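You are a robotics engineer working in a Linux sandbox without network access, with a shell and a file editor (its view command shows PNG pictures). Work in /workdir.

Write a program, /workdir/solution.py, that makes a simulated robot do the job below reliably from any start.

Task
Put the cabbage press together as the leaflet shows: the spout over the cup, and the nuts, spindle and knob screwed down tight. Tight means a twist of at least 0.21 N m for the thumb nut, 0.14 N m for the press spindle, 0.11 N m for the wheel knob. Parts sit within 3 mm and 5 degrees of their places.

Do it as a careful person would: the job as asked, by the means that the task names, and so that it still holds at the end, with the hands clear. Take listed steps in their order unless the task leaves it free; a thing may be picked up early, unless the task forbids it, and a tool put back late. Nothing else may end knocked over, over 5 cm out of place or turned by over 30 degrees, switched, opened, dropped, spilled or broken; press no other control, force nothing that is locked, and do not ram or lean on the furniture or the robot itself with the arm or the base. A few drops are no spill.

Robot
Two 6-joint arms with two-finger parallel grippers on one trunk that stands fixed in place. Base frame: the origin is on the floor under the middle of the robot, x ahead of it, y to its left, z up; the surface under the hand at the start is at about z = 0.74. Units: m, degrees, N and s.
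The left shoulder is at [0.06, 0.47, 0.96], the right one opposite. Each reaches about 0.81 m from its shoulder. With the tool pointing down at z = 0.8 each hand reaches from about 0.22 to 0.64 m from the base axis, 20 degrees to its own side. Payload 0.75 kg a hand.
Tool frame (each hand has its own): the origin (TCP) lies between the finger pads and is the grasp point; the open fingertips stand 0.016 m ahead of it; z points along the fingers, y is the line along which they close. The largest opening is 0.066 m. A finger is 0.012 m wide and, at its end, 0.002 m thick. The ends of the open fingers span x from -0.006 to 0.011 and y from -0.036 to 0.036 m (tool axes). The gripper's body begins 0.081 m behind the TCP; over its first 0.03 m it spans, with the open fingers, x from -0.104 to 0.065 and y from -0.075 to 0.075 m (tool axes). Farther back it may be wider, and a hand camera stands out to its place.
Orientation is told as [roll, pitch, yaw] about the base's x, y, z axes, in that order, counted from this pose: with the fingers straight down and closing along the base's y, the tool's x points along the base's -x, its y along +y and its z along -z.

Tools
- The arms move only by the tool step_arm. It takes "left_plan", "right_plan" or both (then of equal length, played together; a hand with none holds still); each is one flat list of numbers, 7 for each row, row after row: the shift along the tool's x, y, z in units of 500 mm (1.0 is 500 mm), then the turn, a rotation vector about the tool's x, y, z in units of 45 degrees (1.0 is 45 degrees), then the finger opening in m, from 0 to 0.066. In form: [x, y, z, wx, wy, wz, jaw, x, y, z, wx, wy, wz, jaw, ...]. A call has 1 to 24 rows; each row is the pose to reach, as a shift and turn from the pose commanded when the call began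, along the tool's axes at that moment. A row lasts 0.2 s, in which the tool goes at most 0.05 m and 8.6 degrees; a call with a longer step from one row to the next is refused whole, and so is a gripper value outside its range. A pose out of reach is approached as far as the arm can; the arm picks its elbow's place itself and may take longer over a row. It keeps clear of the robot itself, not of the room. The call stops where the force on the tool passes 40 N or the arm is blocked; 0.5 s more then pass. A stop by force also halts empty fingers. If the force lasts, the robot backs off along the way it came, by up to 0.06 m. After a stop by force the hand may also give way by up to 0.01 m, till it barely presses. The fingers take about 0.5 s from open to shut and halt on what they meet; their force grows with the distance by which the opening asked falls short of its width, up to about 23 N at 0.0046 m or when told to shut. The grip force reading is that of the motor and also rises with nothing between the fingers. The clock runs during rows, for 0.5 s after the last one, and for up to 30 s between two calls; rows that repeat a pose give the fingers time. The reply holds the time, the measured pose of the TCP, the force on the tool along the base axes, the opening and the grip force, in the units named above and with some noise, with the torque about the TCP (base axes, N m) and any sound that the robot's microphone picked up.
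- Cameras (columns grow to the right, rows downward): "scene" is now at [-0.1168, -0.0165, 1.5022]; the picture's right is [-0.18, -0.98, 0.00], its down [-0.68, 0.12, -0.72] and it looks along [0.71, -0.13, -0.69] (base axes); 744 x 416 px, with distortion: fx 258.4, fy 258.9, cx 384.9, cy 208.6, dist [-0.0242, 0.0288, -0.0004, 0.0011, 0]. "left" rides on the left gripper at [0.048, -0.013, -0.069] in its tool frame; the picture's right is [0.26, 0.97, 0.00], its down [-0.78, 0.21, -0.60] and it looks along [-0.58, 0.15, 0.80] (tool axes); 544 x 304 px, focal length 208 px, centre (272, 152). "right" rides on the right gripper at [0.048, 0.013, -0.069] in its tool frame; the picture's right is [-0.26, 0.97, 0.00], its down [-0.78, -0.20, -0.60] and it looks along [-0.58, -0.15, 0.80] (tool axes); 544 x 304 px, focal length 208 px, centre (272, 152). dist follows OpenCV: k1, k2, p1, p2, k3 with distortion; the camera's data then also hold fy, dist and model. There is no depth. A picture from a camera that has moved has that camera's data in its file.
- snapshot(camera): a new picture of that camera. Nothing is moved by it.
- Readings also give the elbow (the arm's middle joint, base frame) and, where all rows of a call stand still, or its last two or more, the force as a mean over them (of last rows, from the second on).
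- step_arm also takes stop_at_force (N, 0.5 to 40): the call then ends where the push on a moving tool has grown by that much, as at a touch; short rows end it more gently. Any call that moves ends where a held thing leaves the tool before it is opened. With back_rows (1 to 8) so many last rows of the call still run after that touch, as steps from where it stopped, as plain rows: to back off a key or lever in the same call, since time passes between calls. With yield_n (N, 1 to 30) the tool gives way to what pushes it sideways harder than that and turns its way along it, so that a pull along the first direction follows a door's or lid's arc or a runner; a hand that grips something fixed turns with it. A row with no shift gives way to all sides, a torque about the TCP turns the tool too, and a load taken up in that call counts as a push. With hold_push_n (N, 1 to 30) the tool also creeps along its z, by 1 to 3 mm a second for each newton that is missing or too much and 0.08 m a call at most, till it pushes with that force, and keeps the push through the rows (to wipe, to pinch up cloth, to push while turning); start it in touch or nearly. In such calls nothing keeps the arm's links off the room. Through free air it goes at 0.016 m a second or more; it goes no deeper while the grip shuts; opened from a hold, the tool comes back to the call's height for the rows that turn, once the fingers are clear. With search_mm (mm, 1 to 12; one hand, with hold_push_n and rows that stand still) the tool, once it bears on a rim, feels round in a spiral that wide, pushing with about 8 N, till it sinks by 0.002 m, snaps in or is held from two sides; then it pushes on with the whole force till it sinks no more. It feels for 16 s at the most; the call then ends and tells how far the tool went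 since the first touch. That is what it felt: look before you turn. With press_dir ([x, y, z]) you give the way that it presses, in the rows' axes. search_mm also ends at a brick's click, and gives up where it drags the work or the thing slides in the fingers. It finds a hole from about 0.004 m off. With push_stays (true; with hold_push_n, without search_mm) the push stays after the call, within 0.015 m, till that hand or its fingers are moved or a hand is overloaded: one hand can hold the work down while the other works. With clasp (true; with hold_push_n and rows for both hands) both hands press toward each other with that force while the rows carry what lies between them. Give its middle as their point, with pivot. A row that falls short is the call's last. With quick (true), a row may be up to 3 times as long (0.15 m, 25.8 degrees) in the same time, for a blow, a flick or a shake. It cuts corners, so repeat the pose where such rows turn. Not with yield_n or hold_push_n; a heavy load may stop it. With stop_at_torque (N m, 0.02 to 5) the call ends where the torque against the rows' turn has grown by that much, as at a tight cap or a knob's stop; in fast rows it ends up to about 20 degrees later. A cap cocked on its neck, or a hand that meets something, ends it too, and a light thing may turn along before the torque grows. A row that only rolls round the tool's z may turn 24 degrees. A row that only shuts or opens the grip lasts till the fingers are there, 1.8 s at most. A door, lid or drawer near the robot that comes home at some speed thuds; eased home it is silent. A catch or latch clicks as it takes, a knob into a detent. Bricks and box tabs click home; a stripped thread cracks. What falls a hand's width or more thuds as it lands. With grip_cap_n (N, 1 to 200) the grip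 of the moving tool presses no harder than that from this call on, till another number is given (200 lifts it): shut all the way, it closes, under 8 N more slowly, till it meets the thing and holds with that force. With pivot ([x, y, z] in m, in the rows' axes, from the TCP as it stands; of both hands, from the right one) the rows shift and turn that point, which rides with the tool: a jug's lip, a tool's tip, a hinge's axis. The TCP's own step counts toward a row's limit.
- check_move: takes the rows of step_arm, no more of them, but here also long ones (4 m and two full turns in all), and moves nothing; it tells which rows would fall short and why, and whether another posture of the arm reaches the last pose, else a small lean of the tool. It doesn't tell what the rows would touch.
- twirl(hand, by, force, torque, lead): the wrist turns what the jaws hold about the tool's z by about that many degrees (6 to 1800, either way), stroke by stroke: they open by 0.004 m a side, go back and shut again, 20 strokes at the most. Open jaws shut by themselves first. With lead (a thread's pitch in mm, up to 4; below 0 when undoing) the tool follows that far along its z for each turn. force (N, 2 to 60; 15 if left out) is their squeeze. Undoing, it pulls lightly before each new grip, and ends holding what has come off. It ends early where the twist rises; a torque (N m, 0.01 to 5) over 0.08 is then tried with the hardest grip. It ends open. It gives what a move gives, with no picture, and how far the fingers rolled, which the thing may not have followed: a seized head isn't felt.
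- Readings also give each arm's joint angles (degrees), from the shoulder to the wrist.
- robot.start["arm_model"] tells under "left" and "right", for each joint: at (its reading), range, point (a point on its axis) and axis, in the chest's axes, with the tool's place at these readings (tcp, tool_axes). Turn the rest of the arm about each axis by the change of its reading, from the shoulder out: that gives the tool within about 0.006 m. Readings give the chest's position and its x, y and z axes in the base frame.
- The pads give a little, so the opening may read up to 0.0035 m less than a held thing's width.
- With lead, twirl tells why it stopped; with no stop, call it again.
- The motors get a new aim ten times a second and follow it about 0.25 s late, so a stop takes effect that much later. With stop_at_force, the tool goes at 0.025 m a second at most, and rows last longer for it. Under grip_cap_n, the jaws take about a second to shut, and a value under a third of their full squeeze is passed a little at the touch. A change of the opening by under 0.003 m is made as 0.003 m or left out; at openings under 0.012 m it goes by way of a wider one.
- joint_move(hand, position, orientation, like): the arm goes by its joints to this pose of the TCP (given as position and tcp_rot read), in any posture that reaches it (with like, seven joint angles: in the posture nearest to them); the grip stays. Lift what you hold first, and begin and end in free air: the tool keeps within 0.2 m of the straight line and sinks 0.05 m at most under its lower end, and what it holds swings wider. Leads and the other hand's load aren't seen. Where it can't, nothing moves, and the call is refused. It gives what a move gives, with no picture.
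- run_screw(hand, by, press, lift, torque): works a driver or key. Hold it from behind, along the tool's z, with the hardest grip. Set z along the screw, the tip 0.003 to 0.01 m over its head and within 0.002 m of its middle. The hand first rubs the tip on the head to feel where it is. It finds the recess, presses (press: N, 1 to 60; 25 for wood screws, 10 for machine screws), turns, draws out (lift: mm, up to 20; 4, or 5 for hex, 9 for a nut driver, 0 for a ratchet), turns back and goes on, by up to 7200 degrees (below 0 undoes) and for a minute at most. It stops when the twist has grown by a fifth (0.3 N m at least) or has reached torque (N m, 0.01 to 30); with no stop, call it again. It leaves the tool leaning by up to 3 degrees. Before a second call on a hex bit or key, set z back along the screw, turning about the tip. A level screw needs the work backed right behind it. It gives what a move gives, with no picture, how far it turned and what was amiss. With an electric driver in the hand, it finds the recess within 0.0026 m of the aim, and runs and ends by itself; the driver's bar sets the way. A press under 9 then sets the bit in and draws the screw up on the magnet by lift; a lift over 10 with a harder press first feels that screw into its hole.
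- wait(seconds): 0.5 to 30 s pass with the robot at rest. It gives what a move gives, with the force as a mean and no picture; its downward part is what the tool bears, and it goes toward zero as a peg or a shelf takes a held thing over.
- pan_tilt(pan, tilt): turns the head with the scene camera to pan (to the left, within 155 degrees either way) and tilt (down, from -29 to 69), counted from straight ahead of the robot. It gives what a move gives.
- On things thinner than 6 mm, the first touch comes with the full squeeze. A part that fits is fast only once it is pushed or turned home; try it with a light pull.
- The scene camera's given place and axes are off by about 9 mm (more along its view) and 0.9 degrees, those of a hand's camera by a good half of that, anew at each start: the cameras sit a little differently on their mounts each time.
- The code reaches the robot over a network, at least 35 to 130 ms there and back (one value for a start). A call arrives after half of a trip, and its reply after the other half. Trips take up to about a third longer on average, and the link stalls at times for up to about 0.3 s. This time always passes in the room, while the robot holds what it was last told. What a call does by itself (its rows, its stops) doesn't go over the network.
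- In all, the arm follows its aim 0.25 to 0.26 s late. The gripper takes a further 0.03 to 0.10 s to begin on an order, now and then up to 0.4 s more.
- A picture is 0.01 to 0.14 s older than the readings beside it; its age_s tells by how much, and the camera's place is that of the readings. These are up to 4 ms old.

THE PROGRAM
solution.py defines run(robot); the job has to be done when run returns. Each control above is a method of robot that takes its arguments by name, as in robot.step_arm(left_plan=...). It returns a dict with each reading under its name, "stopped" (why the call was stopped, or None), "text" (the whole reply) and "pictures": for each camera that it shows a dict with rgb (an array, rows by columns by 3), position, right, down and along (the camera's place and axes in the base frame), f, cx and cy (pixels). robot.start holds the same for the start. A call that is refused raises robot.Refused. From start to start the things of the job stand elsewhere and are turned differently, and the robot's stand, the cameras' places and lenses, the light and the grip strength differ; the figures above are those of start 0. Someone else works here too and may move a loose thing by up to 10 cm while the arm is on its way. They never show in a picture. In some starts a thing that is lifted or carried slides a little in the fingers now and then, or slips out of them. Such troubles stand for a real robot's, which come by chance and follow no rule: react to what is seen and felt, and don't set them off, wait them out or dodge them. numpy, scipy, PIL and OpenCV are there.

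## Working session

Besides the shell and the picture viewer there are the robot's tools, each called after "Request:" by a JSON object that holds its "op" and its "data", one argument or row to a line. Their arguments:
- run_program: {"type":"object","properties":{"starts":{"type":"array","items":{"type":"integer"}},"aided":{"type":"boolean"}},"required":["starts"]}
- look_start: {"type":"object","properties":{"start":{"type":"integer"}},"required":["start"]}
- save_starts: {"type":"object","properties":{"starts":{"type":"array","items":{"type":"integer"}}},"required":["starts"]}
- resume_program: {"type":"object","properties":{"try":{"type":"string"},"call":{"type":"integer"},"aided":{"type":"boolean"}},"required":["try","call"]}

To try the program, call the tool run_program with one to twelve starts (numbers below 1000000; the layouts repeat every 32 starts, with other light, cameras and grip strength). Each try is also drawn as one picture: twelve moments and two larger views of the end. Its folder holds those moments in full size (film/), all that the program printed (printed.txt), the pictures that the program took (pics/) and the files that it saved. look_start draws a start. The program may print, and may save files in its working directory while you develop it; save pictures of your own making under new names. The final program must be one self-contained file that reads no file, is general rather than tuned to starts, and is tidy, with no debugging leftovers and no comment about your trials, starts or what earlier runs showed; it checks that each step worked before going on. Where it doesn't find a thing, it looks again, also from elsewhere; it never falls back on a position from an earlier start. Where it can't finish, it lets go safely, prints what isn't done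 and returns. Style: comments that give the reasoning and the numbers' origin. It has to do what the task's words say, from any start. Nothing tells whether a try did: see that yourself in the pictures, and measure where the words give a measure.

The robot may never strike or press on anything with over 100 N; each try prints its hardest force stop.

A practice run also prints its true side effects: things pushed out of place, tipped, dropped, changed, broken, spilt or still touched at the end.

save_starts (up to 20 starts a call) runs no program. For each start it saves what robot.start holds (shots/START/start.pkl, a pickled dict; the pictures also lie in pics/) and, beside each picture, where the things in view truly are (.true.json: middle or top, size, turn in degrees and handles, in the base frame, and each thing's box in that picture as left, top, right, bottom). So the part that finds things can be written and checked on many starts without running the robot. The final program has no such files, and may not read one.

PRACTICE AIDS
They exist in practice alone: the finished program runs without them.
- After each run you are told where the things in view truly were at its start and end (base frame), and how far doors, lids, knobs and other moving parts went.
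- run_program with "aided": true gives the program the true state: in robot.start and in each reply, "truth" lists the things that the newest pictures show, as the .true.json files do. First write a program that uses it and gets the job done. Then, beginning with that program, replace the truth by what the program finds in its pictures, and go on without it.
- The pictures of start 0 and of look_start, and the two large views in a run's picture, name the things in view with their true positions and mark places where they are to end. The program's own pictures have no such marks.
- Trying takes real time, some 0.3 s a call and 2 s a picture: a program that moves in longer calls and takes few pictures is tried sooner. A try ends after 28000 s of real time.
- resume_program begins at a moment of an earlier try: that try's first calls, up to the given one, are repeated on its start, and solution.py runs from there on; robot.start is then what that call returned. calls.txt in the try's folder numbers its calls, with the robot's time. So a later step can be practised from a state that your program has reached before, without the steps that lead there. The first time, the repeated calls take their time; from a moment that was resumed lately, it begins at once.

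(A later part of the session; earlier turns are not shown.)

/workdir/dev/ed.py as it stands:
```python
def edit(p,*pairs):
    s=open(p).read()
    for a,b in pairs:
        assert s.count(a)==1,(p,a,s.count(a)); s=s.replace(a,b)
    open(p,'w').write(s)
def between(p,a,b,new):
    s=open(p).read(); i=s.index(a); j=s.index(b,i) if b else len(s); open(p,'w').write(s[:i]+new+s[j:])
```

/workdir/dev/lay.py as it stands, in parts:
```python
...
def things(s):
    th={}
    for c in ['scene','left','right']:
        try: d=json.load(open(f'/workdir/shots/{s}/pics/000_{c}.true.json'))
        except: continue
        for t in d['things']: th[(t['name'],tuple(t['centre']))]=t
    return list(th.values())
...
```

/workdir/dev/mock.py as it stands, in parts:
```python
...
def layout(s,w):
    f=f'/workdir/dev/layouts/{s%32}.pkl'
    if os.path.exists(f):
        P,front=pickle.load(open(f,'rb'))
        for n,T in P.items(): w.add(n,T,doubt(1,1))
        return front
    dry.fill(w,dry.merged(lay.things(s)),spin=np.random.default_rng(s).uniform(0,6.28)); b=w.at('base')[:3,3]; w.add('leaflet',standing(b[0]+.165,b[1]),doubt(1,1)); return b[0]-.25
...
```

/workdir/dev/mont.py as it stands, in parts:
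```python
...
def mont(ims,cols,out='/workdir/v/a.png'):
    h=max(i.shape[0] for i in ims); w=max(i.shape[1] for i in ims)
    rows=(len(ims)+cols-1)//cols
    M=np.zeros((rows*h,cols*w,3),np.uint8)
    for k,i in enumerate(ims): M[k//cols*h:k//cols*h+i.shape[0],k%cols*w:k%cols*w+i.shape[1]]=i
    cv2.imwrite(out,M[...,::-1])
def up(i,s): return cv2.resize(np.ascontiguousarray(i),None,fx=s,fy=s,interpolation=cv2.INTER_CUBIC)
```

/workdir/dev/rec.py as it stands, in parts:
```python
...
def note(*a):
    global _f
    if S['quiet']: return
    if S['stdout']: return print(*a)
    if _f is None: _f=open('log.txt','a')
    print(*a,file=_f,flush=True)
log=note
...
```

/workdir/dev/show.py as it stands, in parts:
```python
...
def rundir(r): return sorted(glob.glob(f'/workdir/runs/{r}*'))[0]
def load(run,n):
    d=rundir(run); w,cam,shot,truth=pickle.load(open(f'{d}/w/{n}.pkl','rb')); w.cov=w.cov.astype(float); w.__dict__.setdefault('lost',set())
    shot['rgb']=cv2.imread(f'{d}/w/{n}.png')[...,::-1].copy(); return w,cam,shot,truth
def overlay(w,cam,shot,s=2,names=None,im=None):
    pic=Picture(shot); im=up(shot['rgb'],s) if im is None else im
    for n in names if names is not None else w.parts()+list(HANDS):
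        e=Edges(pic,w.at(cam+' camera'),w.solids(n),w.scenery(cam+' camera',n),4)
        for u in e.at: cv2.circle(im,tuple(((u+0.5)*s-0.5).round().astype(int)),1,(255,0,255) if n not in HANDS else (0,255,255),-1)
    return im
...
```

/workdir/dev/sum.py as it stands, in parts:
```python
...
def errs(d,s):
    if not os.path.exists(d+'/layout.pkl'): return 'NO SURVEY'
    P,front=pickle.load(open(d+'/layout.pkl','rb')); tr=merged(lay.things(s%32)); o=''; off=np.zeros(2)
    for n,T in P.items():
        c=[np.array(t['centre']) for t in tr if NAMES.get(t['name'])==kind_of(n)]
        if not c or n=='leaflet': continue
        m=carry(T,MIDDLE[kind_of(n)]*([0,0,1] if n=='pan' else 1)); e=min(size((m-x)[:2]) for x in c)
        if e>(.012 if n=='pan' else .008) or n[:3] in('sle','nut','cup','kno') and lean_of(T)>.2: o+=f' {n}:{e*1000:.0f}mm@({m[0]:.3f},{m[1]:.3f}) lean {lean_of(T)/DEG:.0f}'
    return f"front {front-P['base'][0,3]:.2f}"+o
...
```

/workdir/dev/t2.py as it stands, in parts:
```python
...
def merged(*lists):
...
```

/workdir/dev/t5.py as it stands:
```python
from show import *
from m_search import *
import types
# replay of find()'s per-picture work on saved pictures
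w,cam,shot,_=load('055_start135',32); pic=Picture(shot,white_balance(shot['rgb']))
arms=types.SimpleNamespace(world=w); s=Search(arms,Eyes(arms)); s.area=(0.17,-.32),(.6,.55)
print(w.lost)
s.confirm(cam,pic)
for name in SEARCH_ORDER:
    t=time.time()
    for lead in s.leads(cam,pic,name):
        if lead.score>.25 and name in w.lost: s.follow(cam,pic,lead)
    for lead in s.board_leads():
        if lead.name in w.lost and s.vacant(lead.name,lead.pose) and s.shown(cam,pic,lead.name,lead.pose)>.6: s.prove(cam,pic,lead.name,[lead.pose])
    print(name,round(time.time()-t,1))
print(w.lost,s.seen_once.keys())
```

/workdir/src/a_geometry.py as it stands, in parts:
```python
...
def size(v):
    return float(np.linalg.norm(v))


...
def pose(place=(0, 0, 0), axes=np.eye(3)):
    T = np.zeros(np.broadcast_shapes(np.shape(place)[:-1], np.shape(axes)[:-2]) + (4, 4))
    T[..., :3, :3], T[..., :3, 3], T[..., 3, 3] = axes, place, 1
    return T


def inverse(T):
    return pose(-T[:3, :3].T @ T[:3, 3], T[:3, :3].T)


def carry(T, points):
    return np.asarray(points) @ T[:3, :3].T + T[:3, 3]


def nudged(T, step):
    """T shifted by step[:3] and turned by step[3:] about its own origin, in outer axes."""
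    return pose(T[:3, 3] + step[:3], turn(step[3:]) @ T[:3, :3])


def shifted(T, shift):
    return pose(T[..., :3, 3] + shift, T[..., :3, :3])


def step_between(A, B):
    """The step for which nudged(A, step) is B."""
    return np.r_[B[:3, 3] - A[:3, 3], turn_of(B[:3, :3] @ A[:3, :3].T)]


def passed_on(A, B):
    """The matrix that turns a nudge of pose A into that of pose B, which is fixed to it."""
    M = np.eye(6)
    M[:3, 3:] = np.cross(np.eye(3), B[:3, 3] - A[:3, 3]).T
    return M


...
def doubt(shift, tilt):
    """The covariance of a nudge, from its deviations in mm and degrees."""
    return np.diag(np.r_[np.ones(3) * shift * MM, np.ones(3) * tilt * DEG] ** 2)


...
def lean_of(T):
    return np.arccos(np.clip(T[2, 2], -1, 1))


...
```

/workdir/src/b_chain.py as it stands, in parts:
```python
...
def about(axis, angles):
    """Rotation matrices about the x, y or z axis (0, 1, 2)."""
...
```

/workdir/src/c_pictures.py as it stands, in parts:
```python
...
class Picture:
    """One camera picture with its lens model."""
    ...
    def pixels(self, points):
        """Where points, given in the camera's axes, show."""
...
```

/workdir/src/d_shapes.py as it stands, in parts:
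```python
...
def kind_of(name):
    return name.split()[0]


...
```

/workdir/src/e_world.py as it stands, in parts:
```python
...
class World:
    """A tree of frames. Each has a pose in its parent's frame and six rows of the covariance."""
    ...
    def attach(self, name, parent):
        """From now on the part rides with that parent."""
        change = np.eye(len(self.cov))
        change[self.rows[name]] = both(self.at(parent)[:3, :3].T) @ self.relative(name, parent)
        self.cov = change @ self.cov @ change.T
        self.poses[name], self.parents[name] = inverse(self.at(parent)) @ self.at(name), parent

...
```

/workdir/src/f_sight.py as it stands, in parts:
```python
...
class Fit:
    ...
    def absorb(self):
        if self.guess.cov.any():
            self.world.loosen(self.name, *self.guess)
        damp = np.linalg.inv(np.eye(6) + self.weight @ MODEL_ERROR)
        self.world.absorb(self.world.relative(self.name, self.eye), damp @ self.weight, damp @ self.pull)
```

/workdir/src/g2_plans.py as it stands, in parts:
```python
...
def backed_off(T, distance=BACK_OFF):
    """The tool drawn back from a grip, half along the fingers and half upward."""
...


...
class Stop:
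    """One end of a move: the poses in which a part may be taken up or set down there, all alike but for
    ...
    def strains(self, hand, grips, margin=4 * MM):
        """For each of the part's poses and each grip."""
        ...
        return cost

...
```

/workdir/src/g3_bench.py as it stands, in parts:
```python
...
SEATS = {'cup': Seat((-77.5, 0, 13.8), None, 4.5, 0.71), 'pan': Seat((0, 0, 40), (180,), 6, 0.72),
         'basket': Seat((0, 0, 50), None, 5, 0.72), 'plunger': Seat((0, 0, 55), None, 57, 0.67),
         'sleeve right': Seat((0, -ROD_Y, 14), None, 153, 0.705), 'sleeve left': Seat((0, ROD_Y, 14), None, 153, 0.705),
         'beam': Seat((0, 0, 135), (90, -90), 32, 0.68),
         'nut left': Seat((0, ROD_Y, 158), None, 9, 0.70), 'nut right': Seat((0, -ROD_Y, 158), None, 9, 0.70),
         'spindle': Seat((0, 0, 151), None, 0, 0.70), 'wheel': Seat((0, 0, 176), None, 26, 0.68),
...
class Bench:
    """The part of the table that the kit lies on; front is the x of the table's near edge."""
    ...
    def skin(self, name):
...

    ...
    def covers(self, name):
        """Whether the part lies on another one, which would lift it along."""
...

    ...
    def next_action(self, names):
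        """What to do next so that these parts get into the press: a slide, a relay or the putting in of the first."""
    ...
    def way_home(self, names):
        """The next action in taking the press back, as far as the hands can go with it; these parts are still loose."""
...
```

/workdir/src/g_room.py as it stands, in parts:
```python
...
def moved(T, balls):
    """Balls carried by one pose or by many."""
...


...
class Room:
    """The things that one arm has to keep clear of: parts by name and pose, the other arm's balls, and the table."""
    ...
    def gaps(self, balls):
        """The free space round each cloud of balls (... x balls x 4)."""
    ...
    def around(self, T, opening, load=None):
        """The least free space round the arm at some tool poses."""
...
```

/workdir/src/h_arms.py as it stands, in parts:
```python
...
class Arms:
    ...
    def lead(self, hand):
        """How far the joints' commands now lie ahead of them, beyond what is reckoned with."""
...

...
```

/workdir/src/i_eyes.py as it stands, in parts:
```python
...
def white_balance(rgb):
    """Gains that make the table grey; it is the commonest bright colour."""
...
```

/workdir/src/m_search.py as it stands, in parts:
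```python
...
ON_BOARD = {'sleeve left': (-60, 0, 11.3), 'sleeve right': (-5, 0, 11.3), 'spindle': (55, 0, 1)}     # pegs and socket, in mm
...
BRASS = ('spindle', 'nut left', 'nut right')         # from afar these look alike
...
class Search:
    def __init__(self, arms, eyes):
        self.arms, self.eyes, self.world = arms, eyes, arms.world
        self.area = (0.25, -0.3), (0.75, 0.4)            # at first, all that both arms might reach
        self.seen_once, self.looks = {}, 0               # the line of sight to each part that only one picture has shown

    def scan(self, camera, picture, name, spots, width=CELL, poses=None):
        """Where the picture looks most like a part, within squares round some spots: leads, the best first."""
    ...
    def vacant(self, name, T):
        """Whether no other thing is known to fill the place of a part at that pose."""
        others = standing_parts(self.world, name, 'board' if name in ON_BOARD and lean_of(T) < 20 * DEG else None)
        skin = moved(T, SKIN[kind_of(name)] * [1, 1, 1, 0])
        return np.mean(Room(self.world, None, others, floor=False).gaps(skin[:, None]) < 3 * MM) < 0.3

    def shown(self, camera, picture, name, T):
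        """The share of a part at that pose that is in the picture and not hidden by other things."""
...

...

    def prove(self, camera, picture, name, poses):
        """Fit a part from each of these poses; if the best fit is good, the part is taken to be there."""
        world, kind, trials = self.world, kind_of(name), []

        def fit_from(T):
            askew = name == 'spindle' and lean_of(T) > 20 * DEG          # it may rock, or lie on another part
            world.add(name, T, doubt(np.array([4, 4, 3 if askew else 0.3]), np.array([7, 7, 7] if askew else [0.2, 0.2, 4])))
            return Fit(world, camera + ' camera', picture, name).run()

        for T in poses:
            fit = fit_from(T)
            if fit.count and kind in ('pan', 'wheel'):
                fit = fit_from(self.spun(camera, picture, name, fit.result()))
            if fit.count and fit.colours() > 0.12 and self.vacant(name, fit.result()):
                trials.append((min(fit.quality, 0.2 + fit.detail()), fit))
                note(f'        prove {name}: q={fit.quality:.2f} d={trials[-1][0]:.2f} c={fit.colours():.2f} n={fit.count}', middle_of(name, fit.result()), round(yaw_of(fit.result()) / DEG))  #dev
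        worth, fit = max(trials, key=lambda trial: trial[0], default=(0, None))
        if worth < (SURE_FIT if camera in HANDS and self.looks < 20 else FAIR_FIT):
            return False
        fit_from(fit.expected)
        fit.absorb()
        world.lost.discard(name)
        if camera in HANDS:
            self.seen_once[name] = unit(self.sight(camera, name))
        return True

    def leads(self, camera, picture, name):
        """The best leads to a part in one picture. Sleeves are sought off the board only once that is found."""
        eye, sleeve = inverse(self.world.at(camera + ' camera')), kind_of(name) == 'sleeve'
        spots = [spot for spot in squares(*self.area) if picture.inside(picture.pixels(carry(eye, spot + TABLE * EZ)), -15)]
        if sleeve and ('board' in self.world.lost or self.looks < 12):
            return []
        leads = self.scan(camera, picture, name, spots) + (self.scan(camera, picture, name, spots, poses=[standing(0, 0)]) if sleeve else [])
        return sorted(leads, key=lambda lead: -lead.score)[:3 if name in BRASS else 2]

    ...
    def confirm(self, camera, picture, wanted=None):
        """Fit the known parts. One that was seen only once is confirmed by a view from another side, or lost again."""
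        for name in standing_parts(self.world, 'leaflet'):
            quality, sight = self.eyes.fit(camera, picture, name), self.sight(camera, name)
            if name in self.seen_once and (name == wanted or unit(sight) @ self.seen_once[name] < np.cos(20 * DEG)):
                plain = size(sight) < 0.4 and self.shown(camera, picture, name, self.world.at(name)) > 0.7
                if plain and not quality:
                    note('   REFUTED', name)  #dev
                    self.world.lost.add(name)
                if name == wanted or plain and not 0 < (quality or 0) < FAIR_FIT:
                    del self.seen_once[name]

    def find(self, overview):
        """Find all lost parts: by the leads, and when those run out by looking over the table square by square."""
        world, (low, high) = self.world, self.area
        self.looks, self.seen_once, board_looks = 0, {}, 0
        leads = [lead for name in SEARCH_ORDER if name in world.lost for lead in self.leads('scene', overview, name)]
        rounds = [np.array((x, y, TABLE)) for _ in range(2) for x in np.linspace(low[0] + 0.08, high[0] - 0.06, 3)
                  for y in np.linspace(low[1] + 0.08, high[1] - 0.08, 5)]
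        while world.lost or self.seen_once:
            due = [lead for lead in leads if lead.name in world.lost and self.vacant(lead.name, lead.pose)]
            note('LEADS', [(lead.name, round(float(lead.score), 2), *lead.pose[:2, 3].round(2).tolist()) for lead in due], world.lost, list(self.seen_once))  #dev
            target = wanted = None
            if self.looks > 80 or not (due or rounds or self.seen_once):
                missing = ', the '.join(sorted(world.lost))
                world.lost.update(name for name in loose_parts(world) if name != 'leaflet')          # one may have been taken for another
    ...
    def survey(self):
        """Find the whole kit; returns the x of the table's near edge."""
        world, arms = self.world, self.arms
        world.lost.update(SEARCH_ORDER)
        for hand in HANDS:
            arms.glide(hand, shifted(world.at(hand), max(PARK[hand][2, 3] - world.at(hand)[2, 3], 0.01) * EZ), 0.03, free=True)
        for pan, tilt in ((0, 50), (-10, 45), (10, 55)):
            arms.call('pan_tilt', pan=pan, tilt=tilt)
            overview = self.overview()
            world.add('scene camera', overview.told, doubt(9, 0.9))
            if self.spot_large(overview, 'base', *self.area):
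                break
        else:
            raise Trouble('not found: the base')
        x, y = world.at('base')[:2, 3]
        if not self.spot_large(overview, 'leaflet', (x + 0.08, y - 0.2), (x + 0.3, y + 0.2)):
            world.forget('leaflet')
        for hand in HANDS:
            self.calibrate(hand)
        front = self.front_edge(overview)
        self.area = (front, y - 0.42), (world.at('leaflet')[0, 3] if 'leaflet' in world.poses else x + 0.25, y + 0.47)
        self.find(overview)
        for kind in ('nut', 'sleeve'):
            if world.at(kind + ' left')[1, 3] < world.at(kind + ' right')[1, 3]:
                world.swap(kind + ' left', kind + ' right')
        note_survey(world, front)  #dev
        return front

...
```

```bash
cd /workdir; export OMP_NUM_THREADS=1; python3 dev/sum.py 056; for d in runs/056_start*; do s=${d##*start}; cp $d/layout.pkl dev/layouts/$((s%32)).pkl; done; grep -h "FINGERS" runs/056_*/log.txt | cut -c1-200 | head -24; grep -c REFUTED runs/056_*/log.txt | tr '\n' ' '
```

```text
160/0 front -0.26 spindle:16mm@(0.651,-0.057) lean 85 | S191  t 191.0
161/1 front -0.25 | S161  t 160.7
162/2 front -0.25 | S181  t 181.0
163/3 front -0.26 | S148  t 148.2
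164/4 front -0.25 | S142  t 142.1
165/5 front -0.25 | S189  t 188.6
166/6 front -0.26 spindle:9mm@(0.470,-0.293) lean 79 | S216  t 216.3
167/7 front -0.27 pan:12mm@(0.336,0.486) lean 0 | S147  t 147.1
168/8 front -0.26 spindle:9mm@(0.587,-0.027) lean 81 pan:14mm@(0.326,0.317) lean 1 | S177  t 177.1
169/9 front -0.26 | S154  t 154.4
170/10 front -0.25 | S149  t 148.9
171/11 front -0.26 spindle:442mm@(0.346,0.061) lean 84 | S473  t 473.4
   FINGERS left [([10.0, -6.0, -11.0], 2.6), ([9.0, -5.0, -10.0], 2.6), ([4.0, -4.0, -6.0], 2.13)]
   FINGERS right [([-6.0, -7.0, 3.0], 2.51), ([-6.0, -6.0, 1.0], 2.52)]
   FINGERS left [([6.0, -9.0, -8.0], 2.59), ([3.0, -7.0, -4.0], 2.57), ([1.0, -6.0, -2.0], 2.25), ([4.0, -8.0, -6.0], 2.57)]
   FINGERS right [([-3.0, -1.0, 6.0], 2.19), ([-1.0, -1.0, 5.0], 2.4), ([1.0, 1.0, 2.0], 2.43)]
   FINGERS left [([9.0, -0.0, -5.0], 2.52), ([11.0, -2.0, -8.0], 2.66), ([11.0, -2.0, -7.0], 2.66)]
   FINGERS right [([-5.0, -7.0, 7.0], 2.68), ([-5.0, -8.0, 7.0], 2.68)]
   FINGERS left [([-1.0, 4.0, -3.0], 2.12), ([-2.0, 5.0, -1.0], 2.11)]
   FINGERS right [([-3.0, 6.0, -2.0], 2.54)]
   FINGERS left [([1.0, 2.0, -1.0], 2.52), ([3.0, 1.0, -3.0], 2.48), ([1.0, 2.0, -2.0], 2.52)]
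   FINGERS right [([-3.0, -4.0, 8.0], 2.51), ([-3.0, -4.0, 7.0], 2.51)]
   FINGERS left [([7.0, -6.0, -10.0], 2.59), ([4.0, -4.0, -6.0], 2.53), ([5.0, -5.0, -7.0], 2.59), ([4.0, -5.0, -6.0], 2.55)]
   FINGERS right [([0.0, 0.0, 4.0], 2.26)]
   FINGERS left [([-6.0, 7.0, 7.0], 1.57), ([-1.0, 6.0, 3.0], 2.27), ([1.0, 5.0, 1.0], 2.28)]
   FINGERS right [([7.0, 3.0, -0.0], 2.33), ([5.0, 2.0, 2.0], 2.34)]
   FINGERS left [([2.0, 2.0, 5.0], 2.38), ([1.0, 3.0, 6.0], 2.38), ([-5.0, 5.0, 10.0], 1.87)]
   FINGERS right [([1.0, 7.0, -1.0], 1.79), ([4.0, 9.0, -4.0], 2.35), ([5.0, 10.0, -6.0], 2.35), ([6.0, 11.0, -6.0], 2.35), ([3.0, 7.0, -2.0], 2.1), ([2.0, 6.0, -1.0], 1.96)]
   FINGERS left [([7.0, -2.0, -4.0], 2.7)]
   FINGERS right [([4.0, -5.0, 3.0], 2.47)]
   FINGERS left [([8.0, -2.0, -0.0], 2.58), ([7.0, -1.0, 1.0], 2.58)]
   FINGERS right [([1.0, -2.0, 5.0], 2.54)]
   FINGERS left [([-3.0, 9.0, 5.0], 2.28)]
   FINGERS right [([0.0, -6.0, 4.0], 2.41), ([-1.0, -7.0, 5.0], 2.42), ([-4.0, -8.0, 8.0], 2.07), ([-3.0, -8.0, 7.0], 2.09)]
   FINGERS left [([-1.0, 3.0, 0.0], 2.15)]
   FINGERS right [([1.0, -0.0, 6.0], 1.49), ([8.0, 9.0, -5.0], 2.46), ([4.0, 1.0, 3.0], 1.24), ([8.0, 9.0, -4.0], 2.46)]
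runs/056_start160/log.txt:0 runs/056_start161/log.txt:0 runs/056_start162/log.txt:0 runs/056_start163/log.txt:0 runs/056_start164/log.txt:0 runs/056_start165/log.txt:0 runs/056_start166/log.txt:0 runs/056_start167/log.txt:0 runs/056_start168/log.txt:0 runs/056_start169/log.txt:0 runs/056_start170/log.txt:0 runs/056_start171/log.txt:1 
```

```bash
cd /workdir; grep -nE "prove (spi|nut)|REFUTED|LEADS|SURVEYED" runs/056_start171/log.txt | cut -c1-170 | awk 'NR<=22 || /REFUTED|SURVEYED/' ; echo; grep -E "prove spi" runs/056_start171/log.txt | sort -t= -k3 -r | head -5; for s in 160 166 168; do echo $s; grep -nE "prove spi|fit spindle: (ok|NO)" runs/056_start$s/log.txt | cut -c1-120 | tail -9; done; cat dev/show.py | cut -c1-200
```

```text
79:LEADS [('board', 0.52, 0.62, -0.13), ('board', 0.47, 0.62, -0.13), ('basket', 0.36, 0.57, 0.35), ('basket', 0.11, 0.55, -0.09), ('pan', 0.67, 0.4, 0.32), ('pan', 0.43,
87:        prove spindle: q=0.47 d=0.47 c=0.68 n=50 [0.346 0.057 0.753] -100
88:        prove spindle: q=0.43 d=0.43 c=0.57 n=48 [0.336 0.055 0.754] -40
89:        prove spindle: q=0.48 d=0.48 c=0.66 n=53 [0.343 0.057 0.755] -79
90:        prove nut left: q=0.81 d=0.81 c=0.82 n=32 [0.34  0.053 0.746] 0
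91:        prove spindle: q=0.46 d=0.46 c=0.72 n=58 [ 0.388 -0.014  0.754] -20
92:        prove spindle: q=0.45 d=0.45 c=0.65 n=53 [ 0.392 -0.009  0.756] -60
93:        prove spindle: q=0.49 d=0.49 c=0.67 n=53 [ 0.388 -0.018  0.755] 0
94:        prove nut right: q=0.83 d=0.83 c=0.86 n=39 [ 0.393 -0.014  0.746] 0
97:        prove spindle: q=0.18 d=0.18 c=0.21 n=52 [ 0.611 -0.19   0.779] -87
98:LEADS [('basket', 0.36, 0.57, 0.35), ('basket', 0.11, 0.55, -0.09), ('pan', 0.67, 0.4, 0.32), ('pan', 0.43, 0.37, 0.3), ('beam', 0.12, 0.49, -0.14), ('plunger', 0.16, 
109:LEADS [('pan', 0.67, 0.4, 0.32), ('pan', 0.43, 0.37, 0.3), ('beam', 0.12, 0.49, -0.14), ('plunger', 0.16, 0.61, 0.39), ('wheel', 0.34, 0.4, -0.21), ('wheel', 0.12, 0.
121:LEADS [('pan', 0.43, 0.37, 0.3), ('beam', 0.12, 0.49, -0.14), ('plunger', 0.16, 0.61, 0.39), ('wheel', 0.34, 0.4, -0.21), ('wheel', 0.12, 0.64, 0.58), ('cup', 0.49, 0
133:LEADS [('beam', 0.12, 0.49, -0.14), ('plunger', 0.16, 0.61, 0.39), ('wheel', 0.34, 0.4, -0.21), ('wheel', 0.12, 0.64, 0.58), ('cup', 0.49, 0.36, 0.12), ('cup', 0.46, 
154:LEADS [('plunger', 0.16, 0.61, 0.39), ('cup', 0.49, 0.36, 0.12), ('cup', 0.46, 0.34, 0.11), ('spindle', 0.13, 0.38, 0.05)] {'spindle', 'plunger', 'cup'} ['board', 'nu
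169:LEADS [('cup', 0.49, 0.36, 0.12), ('cup', 0.46, 0.34, 0.11), ('spindle', 0.13, 0.38, 0.05), ('plunger', 0.3, 0.57, 0.37)] {'spindle', 'plunger', 'cup'} ['board', 'nut
185:LEADS [('spindle', 0.13, 0.38, 0.05), ('plunger', 0.3, 0.57, 0.37)] {'spindle', 'plunger'} ['board', 'nut right', 'sleeve left', 'sleeve right', 'pan', 'beam', 'wheel
201:        prove spindle: q=0.16 d=0.16 c=0.12 n=32 [ 0.622 -0.191  0.779] -88
202:LEADS [('plunger', 0.3, 0.57, 0.37)] {'spindle', 'plunger'} ['board', 'sleeve left', 'sleeve right', 'beam', 'wheel', 'cup']
218:LEADS [] {'spindle', 'plunger'} ['board', 'sleeve left', 'sleeve right', 'beam', 'wheel', 'cup']
235:        prove spindle: q=0.30 d=0.30 c=0.23 n=55 [ 0.611 -0.184  0.779] -88
236:LEADS [] {'spindle', 'plunger'} ['beam', 'wheel', 'cup']
831:   REFUTED spindle
1119:SURVEYED t 473.4 front 0.282 cpu 149

        prove spindle: q=0.60 d=0.60 c=0.30 n=35 [0.348 0.049 0.756] -100
        prove spindle: q=0.56 d=0.56 c=0.20 n=29 [0.345 0.051 0.756] 79
        prove spindle: q=0.54 d=0.54 c=0.27 n=35 [0.339 0.062 0.755] 20
        prove spindle: q=0.52 d=0.52 c=0.19 n=30 [0.341 0.059 0.756] 41
        prove spindle: q=0.50 d=0.50 c=0.42 n=33 [0.348 0.031 0.752] 100
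160
127:        prove spindle: q=0.75 d=0.75 c=0.61 n=52 [ 0.651 -0.054  0.752] -180
128:        prove spindle: q=0.70 d=0.70 c=0.65 n=53 [ 0.648 -0.057  0.756] 160
129:        prove spindle: q=0.41 d=0.41 c=0.49 n=55 [ 0.642 -0.046  0.754] -100
169:        fit spindle: ok  q=0.66 n=40 sur=0 step=[-0.8 -0.8  1.  -0.3 -0.3 -0.2]
187:        fit spindle: ok  q=0.62 n=63 sur=0 step=[-0.2 -0.3  0.5 -0.6 -0.2  0. ]
205:        fit spindle: ok  q=0.57 n=29 sur=0 step=[ 0.1  0.1  0.1  0.2 -0.3 -0.2]
224:        fit spindle: ok  q=0.82 n=22 sur=0 step=[-0.   0.  -0.  -0.1 -0.1  0. ]
261:        fit spindle: ok  q=0.57 n=39 sur=1 step=[-0.2 -0.4 -0.3 -1.3  0.   0.2]
335:        fit spindle: ok  q=0.79 n=42 sur=0 step=[-0.   0.2 -0.4  0.1  0.2  0.1]
166
97:        prove spindle: q=0.47 d=0.47 c=0.75 n=64 [ 0.492 -0.2    0.755] -20
101:        prove spindle: q=0.12 d=0.12 c=0.21 n=51 [ 0.681 -0.281  0.78 ] -99
144:        prove spindle: q=0.92 d=0.92 c=0.49 n=73 [ 0.468 -0.295  0.753] 61
145:        prove spindle: q=0.71 d=0.71 c=0.44 n=70 [ 0.47  -0.296  0.755] 78
146:        prove spindle: q=0.64 d=0.64 c=0.39 n=82 [ 0.472 -0.282  0.746] 58
448:        fit spindle: ok  q=0.82 n=39 sur=0 step=[-0.   0.1 -0.4 -0.2 -0.3 -0.1]
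484:        fit spindle: ok  q=0.89 n=75 sur=0 step=[-0.  -0.1  0.3  0.1  0.2  0.2]
505:        fit spindle: ok  q=0.81 n=57 sur=0 step=[-0.   0.3  0.  -0.  -0.2 -0.1]
524:        fit spindle: ok  q=0.97 n=72 sur=2 step=[ 0.9 -0.2  0.6 -0.6 -0.4  0.2]
168
96:        prove spindle: q=0.77 d=0.77 c=0.47 n=60 [ 0.603 -0.019  0.748] 17
97:        prove spindle: q=1.04 d=1.04 c=0.49 n=63 [ 0.585 -0.03   0.755] 40
135:        fit spindle: ok  q=1.04 n=41 sur=1 step=[ 0.3  1.  -1.2 -0.1  0.1  0.1]
151:        fit spindle: ok  q=1.11 n=68 sur=0 step=[ 0.2 -0.2  0.3  0.1  0.   0. ]
277:        fit spindle: ok  q=0.96 n=61 sur=1 step=[ 0.2  0.3  0.1  0.6 -0.3 -0.5]
296:        fit spindle: ok  q=1.00 n=32 sur=0 step=[-0.   0.  -0.1  0.1 -0.1 -0.1]
315:        fit spindle: ok  q=0.99 n=45 sur=0 step=[-0.   0.1 -0.2  0.  -0.2 -0.1]
333:        fit spindle: ok  q=1.04 n=59 sur=0 step=[ 0.   0.  -0.   0.1  0.1  0. ]
351:        fit spindle: ok  q=0.96 n=49 sur=0 step=[-0.   0.2 -0.  -0.2 -0.1  0. ]
"""show.py RUN N [N...] : draws the model (as the filter had it before the picture, or after fits with -f) over pictures"""
import sys,glob; sys.path[:0]=['/workdir/dev','/workdir/src']
from rec import *
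from i_eyes import *
from mont import mont,up
def rundir(r): return sorted(glob.glob(f'/workdir/runs/{r}*'))[0]
def load(run,n):
    d=rundir(run); w,cam,shot,truth=pickle.load(open(f'{d}/w/{n}.pkl','rb')); w.cov=w.cov.astype(float); w.__dict__.setdefault('lost',set())
    shot['rgb']=cv2.imread(f'{d}/w/{n}.png')[...,::-1].copy(); return w,cam,shot,truth
def overlay(w,cam,shot,s=2,names=None,im=None):
    pic=Picture(shot); im=up(shot['rgb'],s) if im is None else im
    for n in names if names is not None else w.parts()+list(HANDS):
        e=Edges(pic,w.at(cam+' camera'),w.solids(n),w.scenery(cam+' camera',n),4)
        for u in e.at: cv2.circle(im,tuple(((u+0.5)*s-0.5).round().astype(int)),1,(255,0,255) if n not in HANDS else (0,255,255),-1)
    return im
if __name__=='__main__':
    a=[x for x in sys.argv[1:] if not x.startswith('-')]; ims=[]; s=1.5 if len(a)>3 else 2
    for n in a[1:]:
        w,cam,shot,_=load(a[0],n)
        im=up(shot['rgb'],s) if '-r' in sys.argv or cam+' camera' not in w.poses else overlay(w,cam,shot,s)
        cv2.putText(im,f'{n} {cam}',(4,16),0,.55,(255,255,0),2); ims.append(im)
    mont(ims,min(2,len(ims)))
```

```bash
cd /workdir; export OMP_NUM_THREADS=1; grep -m2 -n "picture scene" runs/056_start171/log.txt; for s in 160 171; do python3 - $s <<'E'
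import pickle,sys,numpy as np
P,f=pickle.load(open(f'runs/056_start{sys.argv[1]}/layout.pkl','rb')); print(sys.argv[1],'leaflet',P.get('leaflet',np.zeros((4,4)))[:3,3].round(3),'base',P['base'][:3,3].round(3),'spindle',P['spindle'][:3,3].round(3),P['spindle'][:3,2].round(2))
E
done; python3 - <<'E'
import sys; sys.path[:0]=['dev']
from show import *
import glob
ims=[]
for run,n in (('056_start171',None),('056_start160',None)):
    d=rundir(run); n=[int(l.split()[0][1:]) for l in open(d+'/log.txt') if 'picture scene' in l][0]
    w,cam,shot,_=load(run,n); ims.append(up(shot['rgb'][60:260,250:600],2))
mont(ims,2)
E
```

```text
10:      #8 picture scene
160 leaflet [ 0.73  -0.057  0.74 ] base [0.545 0.009 0.74 ] spindle [ 0.689 -0.061  0.75 ] [-0.99  0.11  0.09]
171 leaflet [0.672 0.19  0.74 ] base [0.546 0.114 0.74 ] spindle [0.353 0.099 0.747] [-0.18 -0.98  0.11]
```

View /workdir/v/a.png

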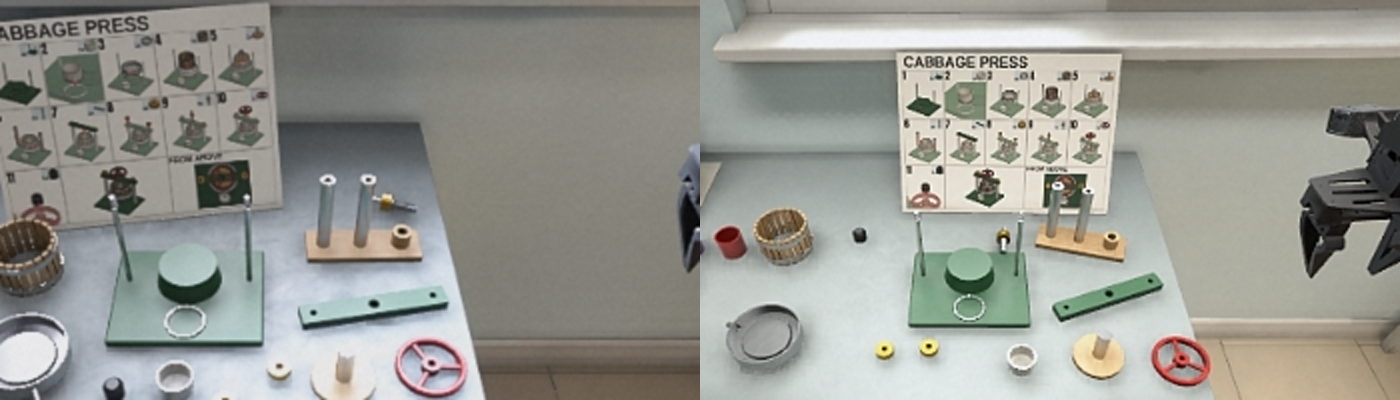

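```bash
cd /workdir; export OMP_NUM_THREADS=1; python3 - <<'E'
import sys; sys.path[:0]=['dev']
from show import *
from t2 import merged
import lay
ims=[]
for run in ('056_start160','056_start166','056_start168'):
    d=rundir(run); P,f=pickle.load(open(d+'/layout.pkl','rb')); T=P['spindle']; best=[]
    print([ (t['centre'],t['size'],t['yaw'],t['tilt']) for t in merged(lay.things(int(run[-3:])%32)) if 'spindle' in t['name']],T[:3,3].round(3),T[:3,2].round(2))
    for l in open(d+'/log.txt'):
        if 'picture' in l and l.split()[0][0]=='#': n=int(l.split()[0][1:])
        if 'fit spindle: ok' in l: best.append((int(l.split('n=')[1].split()[0]),n))
    for _,n in sorted(best)[::-1][:2]:
        w,cam,shot,_=load(run,n); pic=Picture(shot); u=pic.pixels(carry(inverse(w.at(cam+' camera')),carry(T,[0,0,.04]))).astype(int)
        for im in (up(shot['rgb'],3),overlay(w,cam,shot,3,['spindle'])):
            im=np.pad(im,((120,120),(120,120),(0,0))); ims.append(im[u[1]*3:u[1]*3+240,u[0]*3:u[0]*3+240])
mont(ims,4)
E
```

```text
[([0.635, -0.054, 0.756], [0.028, 0.028, 0.082], -15.0, 99)] [ 0.689 -0.061  0.75 ] [-0.99  0.11  0.09]
[([0.478, -0.29, 0.753], [0.028, 0.028, 0.082], -15.0, 80)] [ 0.453 -0.328  0.747] [0.43 0.88 0.19]
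[([0.595, -0.023, 0.754], [0.028, 0.028, 0.082], 112.0, 80)] [ 0.552 -0.041  0.747] [0.92 0.36 0.16]
```

View /workdir/v/a.png

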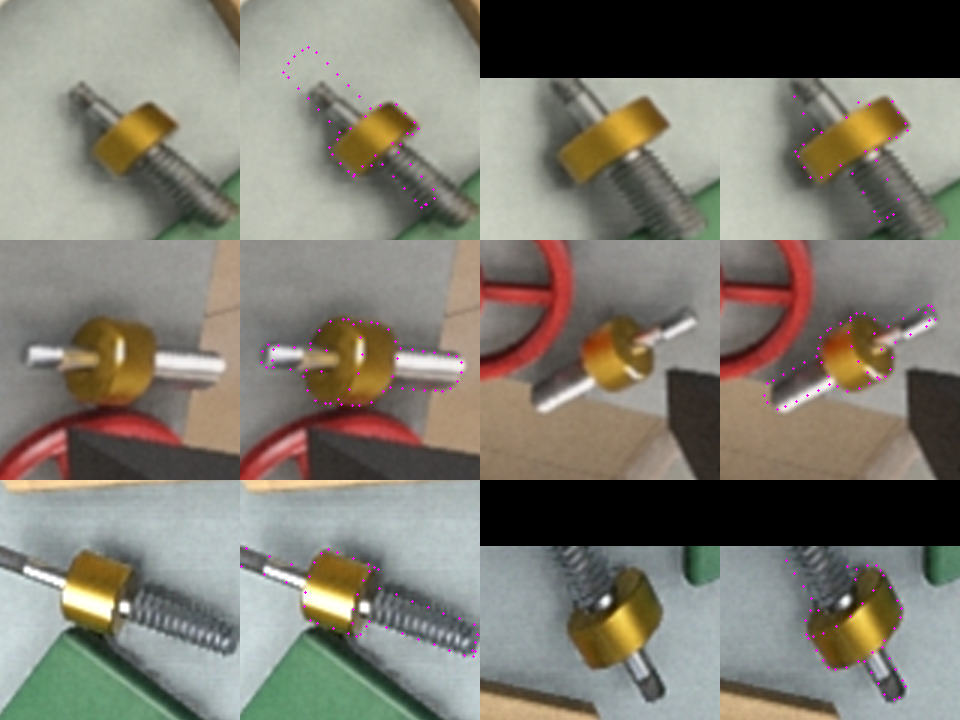

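```bash
cd /workdir; export OMP_NUM_THREADS=1; cat > dev/flip.py <<'E'
import sys; sys.path[:0]=['/workdir/dev']
from show import *
for d in sorted(glob.glob(f'/workdir/runs/{sys.argv[1]}_start*')):
    run=d.split('/')[-1]; ns=[]; o=''
    for l in open(d+'/log.txt'):
        if 'picture' in l and l.split()[0][0]=='#': n=int(l.split()[0][1:])
        if 'fit spindle: ok' in l: ns.append(n)
    for n in ns[:7]:
        w,cam,shot,_=load(run,n); pic=Picture(shot,white_balance(shot['rgb']))
        if 'spindle' in w.lost or cam=='scene': continue
        T=w.at('spindle'); r=[]
        for U in (T,T@pose(.095*EZ,about(0,np.pi))):
            M=passed_on(U@pose(.0475*EZ),U); f=Fit(w,cam+' camera',pic,'spindle',Guess(M@doubt(1,5)@M.T,step_between(T,U))).run(); r.append(f)
        o+=' | '+' '.join(f'{f.quality:.2f}/{f.count}' for f in r)
    print(run[-3:],o)
E
python3 dev/flip.py 056
```

```text
160  | 0.67/36 0.71/40 | 0.74/64 0.95/60 | 0.78/27 0.84/34 | 1.03/23 1.20/23 | 0.72/36 0.82/37 | 0.79/42 0.99/46
161  | 0.69/27 0.65/29 | 1.07/16 0.75/17 | 1.02/18 0.00/0 | 0.76/42 0.62/34
162  | 0.92/72 0.66/81 | 1.20/19 0.89/16 | 1.06/19 0.88/16 | 1.01/75 0.78/76 | 1.10/62 0.71/69 | 0.95/22 0.96/16 | 1.05/67 0.81/65
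163  | 0.87/43 0.79/41 | 0.88/69 0.63/75 | 0.84/35 0.71/33
164  | 0.93/73 0.67/85 | 0.98/39 0.78/36 | 0.96/45 0.57/58
165  | 0.70/41 0.60/42 | 0.96/38 0.88/32 | 0.80/25 0.55/34 | 0.78/55 0.69/50
166  | 0.81/41 0.54/50 | 0.85/74 0.61/93 | 0.85/57 0.69/62 | 1.00/72 0.66/78
167  | 0.91/50 0.61/52 | 1.07/62 0.72/68 | 0.91/20 0.82/18 | 0.92/33 0.91/32
168  | 0.83/38 0.97/37 | 1.11/68 0.69/64 | 0.99/62 0.70/62 | 1.02/31 0.90/30 | 1.08/46 0.77/49 | 1.03/58 0.73/56 | 0.95/49 0.81/43
169  | 0.83/56 0.81/46 | 0.91/46 0.85/37 | 0.80/73 0.66/75 | 1.55/30 0.88/26 | 0.94/50 0.53/53
170  | 1.08/28 0.73/33 | 0.95/36 0.83/30 | 0.96/33 0.53/46 | 0.91/85 0.66/72
171  | 0.33/62 0.38/78
```

```bash
cd /workdir; export OMP_NUM_THREADS=1; python3 - <<'E'
import sys; sys.path[:0]=['dev']
from ed import *
p='src/m_search.py'
edit(p,
('''        self.seen_once, self.looks = {}, 0               # the line of sight to each part that only one picture has shown
''','''        self.seen_once, self.looks = {}, 0               # the line of sight to each part that only one picture has shown
        self.right_way_round = 0                         # by how many edges the spindle fits better than end for end
'''),
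("gaps(skin[:, None]) < 3 * MM) < 0.3","gaps(skin[:, None]) < 1 * MM) < 0.16"),
('''    def prove(self, camera, picture, name, poses):''','''    def check_ends(self, camera, picture):
        """A lying spindle's collar matches either way round, so all views of it together decide which end is which."""
        T, collar, fits = self.world.at('spindle'), pose(HOLDS['spindle'][0].height * MM * EZ), []
        for way in (T, T @ collar @ pose(axes=about(0, np.pi)) @ inverse(collar)):
            swing = passed_on(way @ collar, way)
            fits.append(Fit(self.world, camera + ' camera', picture, 'spindle', Guess(swing @ doubt(1, 5) @ swing.T, step_between(T, way))).run())
        self.right_way_round += (fits[0].quality - fits[1].quality) * min(fit.count for fit in fits)
        note('        ENDS', round(self.right_way_round, 1))  #dev
        if self.right_way_round < 0 and lean_of(T) > 20 * DEG:
            fits[1].absorb()
            self.right_way_round *= -1

    def prove(self, camera, picture, name, poses):'''),
('''        world.lost.discard(name)
        if camera in HANDS:
''','''        world.lost.discard(name)
        if name == 'spindle':
            self.right_way_round = 0
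            self.check_ends(camera, picture)
        if camera in HANDS:
'''),
('''        return sorted(leads, key=lambda lead: -lead.score)[:3 if name in BRASS else 2]''',
'''        leads = [lead for lead in leads if self.shown(camera, picture, name, lead.pose) > 0.25]
        return sorted(leads, key=lambda lead: -lead.score)[:3 if name in BRASS else 2]'''),
('''            if name in self.seen_once and (name == wanted''','''            if name == 'spindle' and quality and self.world.parents[name] is None:
                self.check_ends(camera, picture)
            if name in self.seen_once and (name == wanted'''),
('''        self.area = (front, y - 0.42), (world.at('leaflet')[0, 3] if 'leaflet' in world.poses else x + 0.25, y + 0.47)''',
'''        self.area = (front, y - 0.44), (min(x + 0.28, 0.78), y + 0.47)'''),
("for x in np.linspace(low[0] + 0.08, high[0] - 0.06, 3)","for x in np.linspace(low[0] + 0.08, high[0] - 0.08, 3)"))
edit('dev/sum.py',("        m=carry(T,MIDDLE[kind_of(n)]*([0,0,1] if n=='pan' else 1)); e=","        m=carry(T,MIDDLE[kind_of(n)]*([0,0,1] if n=='pan' else 1)); e="),
("e>(.012 if n=='pan' else .008)","e>(.016 if n=='pan' else .010 if n=='spindle' else .008)"))
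E
cat > dev/vac.py <<'E'
import sys; sys.path[:0]=['/workdir/dev','/workdir/src']
from rec import *
from m_search import *
import glob
for f in sorted(glob.glob('/workdir/dev/layouts/*.pkl')):
    P,front=pickle.load(open(f,'rb')); o=''
    for n,T in P.items():
        if n=='leaflet': continue
        oth={k:U for k,U in P.items() if k!=n and not(k=='board' and n in ON_BOARD and lean_of(T)<.35)}
        g=Room(None,None,oth,floor=False).gaps(moved(T,SKIN[kind_of(n)]*[1,1,1,0])[:,None])
        if (g<1e-3).any(): o+=f' {n}:{np.mean(g<1e-3):.2f}'
    print(f.split('/')[-1],o)
E
python3 dev/vac.py; cd dev; python3 t5.py | tail -3
```

```text
0.pkl  board:0.02
1.pkl  board:0.03
10.pkl  board:0.02
11.pkl  board:0.02 spindle:0.22 nut left:0.39
2.pkl  board:0.02
3.pkl  board:0.02
4.pkl  board:0.02 spindle:0.05 wheel:0.04
5.pkl  board:0.02
6.pkl  board:0.02
7.pkl  board:0.02
8.pkl  board:0.02
9.pkl  board:0.02
nut left 0.1
nut right 0.1
{'wheel', 'cup', 'knob', 'basket', 'beam', 'nut left', 'nut right', 'plunger', 'pan'} dict_keys(['board', 'sleeve left', 'sleeve right', 'spindle'])
```

```bash
cd /workdir; export OMP_NUM_THREADS=1; python3 - <<'E'
import sys; sys.path[:0]=['dev','src']
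from rec import *
from g3_bench import *
P,f=pickle.load(open('dev/layouts/0.pkl','rb')); P['spindle']=P['spindle']@pose(.095*EZ,about(0,np.pi)); pickle.dump((P,f),open('dev/layouts/0.pkl','wb'))
P,f=pickle.load(open('dev/layouts/11.pkl','rb')); R=about(2,-110*DEG)@about(1,82*DEG); P['spindle']=pose(np.array([.707,-.194,.753])-.045*R[:,2],R); pickle.dump((P,f),open('dev/layouts/11.pkl','wb'))
E
cat > dev/dry2.py <<'E'
"""dry2.py [-e] LAYOUTS: planner alone on surveyed layouts (-e: with errors of slides and relays)"""
import sys; sys.path[:0]=['/workdir/dev','/workdir/src']
from rec import *
from g3_bench import *
def setup(s):
    w=World(pickle.load(open(f'/workdir/shots/{s%32}/start.pkl','rb'))); P,front=pickle.load(open(f'/workdir/dev/layouts/{s%32}.pkl','rb'))
    for n,T in P.items(): w.add(n,T,doubt(1,1))
    return w,Bench(w,front),list(SEATS)
def dry(s,err=0,until=None,quiet=False):
    w,B,todo=setup(s); b=B.home[:3,3]; out=f'{s} ({b[0]:.3f},{b[1]:.2f}):'; t0=time.process_time(); rng=np.random.default_rng(s); n_act=0
    for _ in range(32):
        if not todo and size(w.at('base')[:3,3]-b)<.035 or todo and todo[0]==until: break
        act=B.next_action(todo) if todo else B.way_home(todo)
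        if act is None: out+=f' **NONE {todo[:1]}**'; break
        n,m=act.name,act.how; n_act+=1
        if act.what=='slide':
            g=m[0]; out+=f' >>({g[0,3]:.2f},{g[1,3]:.2f})'; w.poses['base']=nudged(g,err*rng.normal(size=6)*[.003,.003,0,0,0,2.5*DEG])
        elif act.what=='relay': w.poses[n]=nudged(m.goal,err*rng.normal(size=6)*[.002,.002,0,0,0,2*DEG]); B.relays[n]+=1; out+=f' ~{n[:2]}{n[-1]}:{m.hand[0]}{m.cost:.1f}'
        else:
            if m.cost>2.5 or n=='spindle': out+=f' {n[:2]}{n[-1]}:{m.hand[0]}{m.cost:.1f}'
            else: out+='.'
            todo.remove(n); w.poses[n]=shifted(m.goal,-EZ*dict(nut=.007,spindle=.03,knob=.0075).get(kind_of(n),0)); w.attach(n,'base')
    if not quiet: print(out,f'[{n_act} acts {time.process_time()-t0:.0f}s]',flush=True)
    return w,B,todo
if __name__=='__main__':
    for s in sys.argv[1:]:
        if s[0]!='-': dry(int(s),'-e' in sys.argv)
E
cd dev; (timeout 560 python3 dry2.py 0 1 2 3 4 5 > /tmp/a.txt 2>&1 &  timeout 560 python3 dry2.py 6 7 8 9 10 11 > /tmp/b.txt 2>&1; wait); cat /tmp/a.txt /tmp/b.txt | cut -c1-260
```

```text
0 (0.545,0.01):. ~nut:r2.0 >>(0.41,-0.02)...... >>(0.41,-0.05).. >>(0.41,-0.08) >>(0.44,-0.07) >>(0.41,0.05) **NONE ['spindle']** [15 acts 54s]
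1 (0.494,0.01):.... >>(0.47,-0.03).... >>(0.41,-0.05). spe:r3.7.. >>(0.49,0.00) [15 acts 29s]
2 (0.497,0.06):.... ~nut:l1.1 >>(0.36,0.01)..... ~spe:r5.5 spe:r1.6.. >>(0.49,0.06) [16 acts 24s]
3 (0.548,0.01):. ~nut:r1.2 >>(0.42,0.00)... >>(0.41,-0.05)..... spe:r2.1.. >>(0.54,0.00) [16 acts 36s]
4 (0.492,0.06):.... ~nut:l1.0 >>(0.36,0.01)..... >>(0.36,-0.02) >>(0.36,-0.05) >>(0.39,-0.04) **NONE ['spindle']** [14 acts 73s]
5 (0.595,0.11):.... >>(0.52,0.07) ~nut:r1.7 >>(0.46,0.07). slt:r5.1.. >>(0.46,0.01). >>(0.46,0.08) spe:r3.8 whl:r3.2. >>(0.59,0.11) [18 acts 15s]
6 (0.590,0.06): >>(0.45,0.03)..... slt:r3.0... >>(0.45,-0.09) spe:r2.6.. >>(0.58,0.05) [15 acts 31s]
7 (0.448,0.11):...... bem:l3.1 >>(0.39,0.06).. spe:r3.6.. >>(0.44,0.11) [14 acts 22s]
8 (0.539,0.11):.... ~nut:l1.3 >>(0.40,0.06). slt:r3.1... >>(0.40,-0.04) >>(0.40,-0.07) >>(0.43,-0.06) **NONE ['spindle']** [14 acts 49s]
9 (0.593,-0.04):. ~nut:l1.5 ~nut:r1.1 >>(0.45,-0.01)....... >>(0.45,-0.09). spe:r2.2.. >>(0.58,-0.04) [17 acts 30s]
10 (0.549,0.01):. ~spe:r4.1 ~nut:l1.5 >>(0.41,0.05).... slt:r2.9... spe:r1.5.. >>(0.54,0.01) [16 acts 38s]
11 (0.546,0.11):.... ~nut:l1.2 ~nut:l2.9 slt:r2.6 ~slt:r5.8. ~nut:l1.2 ~knb:l1.1 >>(0.40,0.11)... spe:r2.7.. >>(0.54,0.11) [19 acts 56s]
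```

```bash
cd /workdir/dev; export OMP_NUM_THREADS=1; cat > why.py <<'E'
from dry2 import *
def why(w,name,top=5):
    G=GRIPS[kind_of(name)]; st=Stop(w,name,w.at(name)); T0=w.at(name); R=[]
    print(name,'at',T0[:3,3].round(3),'axis',T0[:3,2].round(2),'base',w.at('base')[:2,3].round(3))
    for h in HANDS:
        c=st.strains(h,G.poses)[0]
        for j in np.flatnonzero(np.isfinite(c)):
            T=T0@G.poses[j]; way=np.array([T,backed_off(T,.3*BACK_OFF),backed_off(T)]); wd=G.widths[j]+AIR
            g={n:Room(w,h,{n:U},floor=False).around(way,wd) for n,U in {**st.others,name:T0}.items() if size((U-T0)[:2,3])<.3}
            g['floor']=Room(w,h,{}).around(way,wd); n=min(g,key=g.get)
            R.append((round(g[n]*1e3,1),n,h,round(c[j],1),'w',round(G.widths[j]*1e3),'tilt',round(np.degrees(np.arccos(-T[2,2]))),'second',sorted((round(v*1e3,1),k) for k,v in g.items())[1]))
    print(len(R),'reachable')
    for r in sorted(R,reverse=True)[:top]: print('  ',*r)
if __name__=='__main__':
    for s in sys.argv[1:]:
        w,B,todo=setup(int(s)); why(w,'spindle',4); print('covers',B.covers('spindle'))
        w.poses['base']=shifted(w.at('base'),[-.13,0.03,0]); why(w,'spindle',4)
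E
python3 why.py 0 4 8
```

```text
spindle at [ 0.595 -0.051  0.758] axis [ 0.99 -0.11 -0.09] base [0.545 0.009]
0 reachable
covers False
spindle at [ 0.595 -0.051  0.758] axis [ 0.99 -0.11 -0.09] base [0.415 0.039]
0 reachable
spindle at [ 0.369 -0.2    0.756] axis [-0.84 -0.54  0.04] base [0.492 0.061]
125 reachable
   -0.3 wheel right 0.2 w 7 tilt 19 second (4.1, 'spindle')
   -0.5 wheel right 0.3 w 7 tilt 15 second (0.1, 'spindle')
   -0.5 wheel right 0.2 w 7 tilt 15 second (5.4, 'spindle')
   -0.6 wheel right 0.4 w 7 tilt 17 second (0.3, 'floor')
covers True
spindle at [ 0.369 -0.2    0.756] axis [-0.84 -0.54  0.04] base [0.362 0.091]
125 reachable
   -0.3 wheel right 0.2 w 7 tilt 19 second (4.1, 'spindle')
   -0.5 wheel right 0.3 w 7 tilt 15 second (0.1, 'spindle')
   -0.5 wheel right 0.2 w 7 tilt 15 second (5.4, 'spindle')
   -0.6 wheel right 0.4 w 7 tilt 17 second (0.3, 'floor')
spindle at [ 0.552 -0.041  0.747] axis [0.92 0.36 0.16] base [0.539 0.108]
1 reachable
   -14.6 sleeve left right 1.0 w 28 tilt 41 second (-11.6, 'sleeve right')
covers False
spindle at [ 0.552 -0.041  0.747] axis [0.92 0.36 0.16] base [0.409 0.138]
1 reachable
   -14.6 sleeve left right 1.0 w 28 tilt 41 second (-11.6, 'sleeve right')
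```

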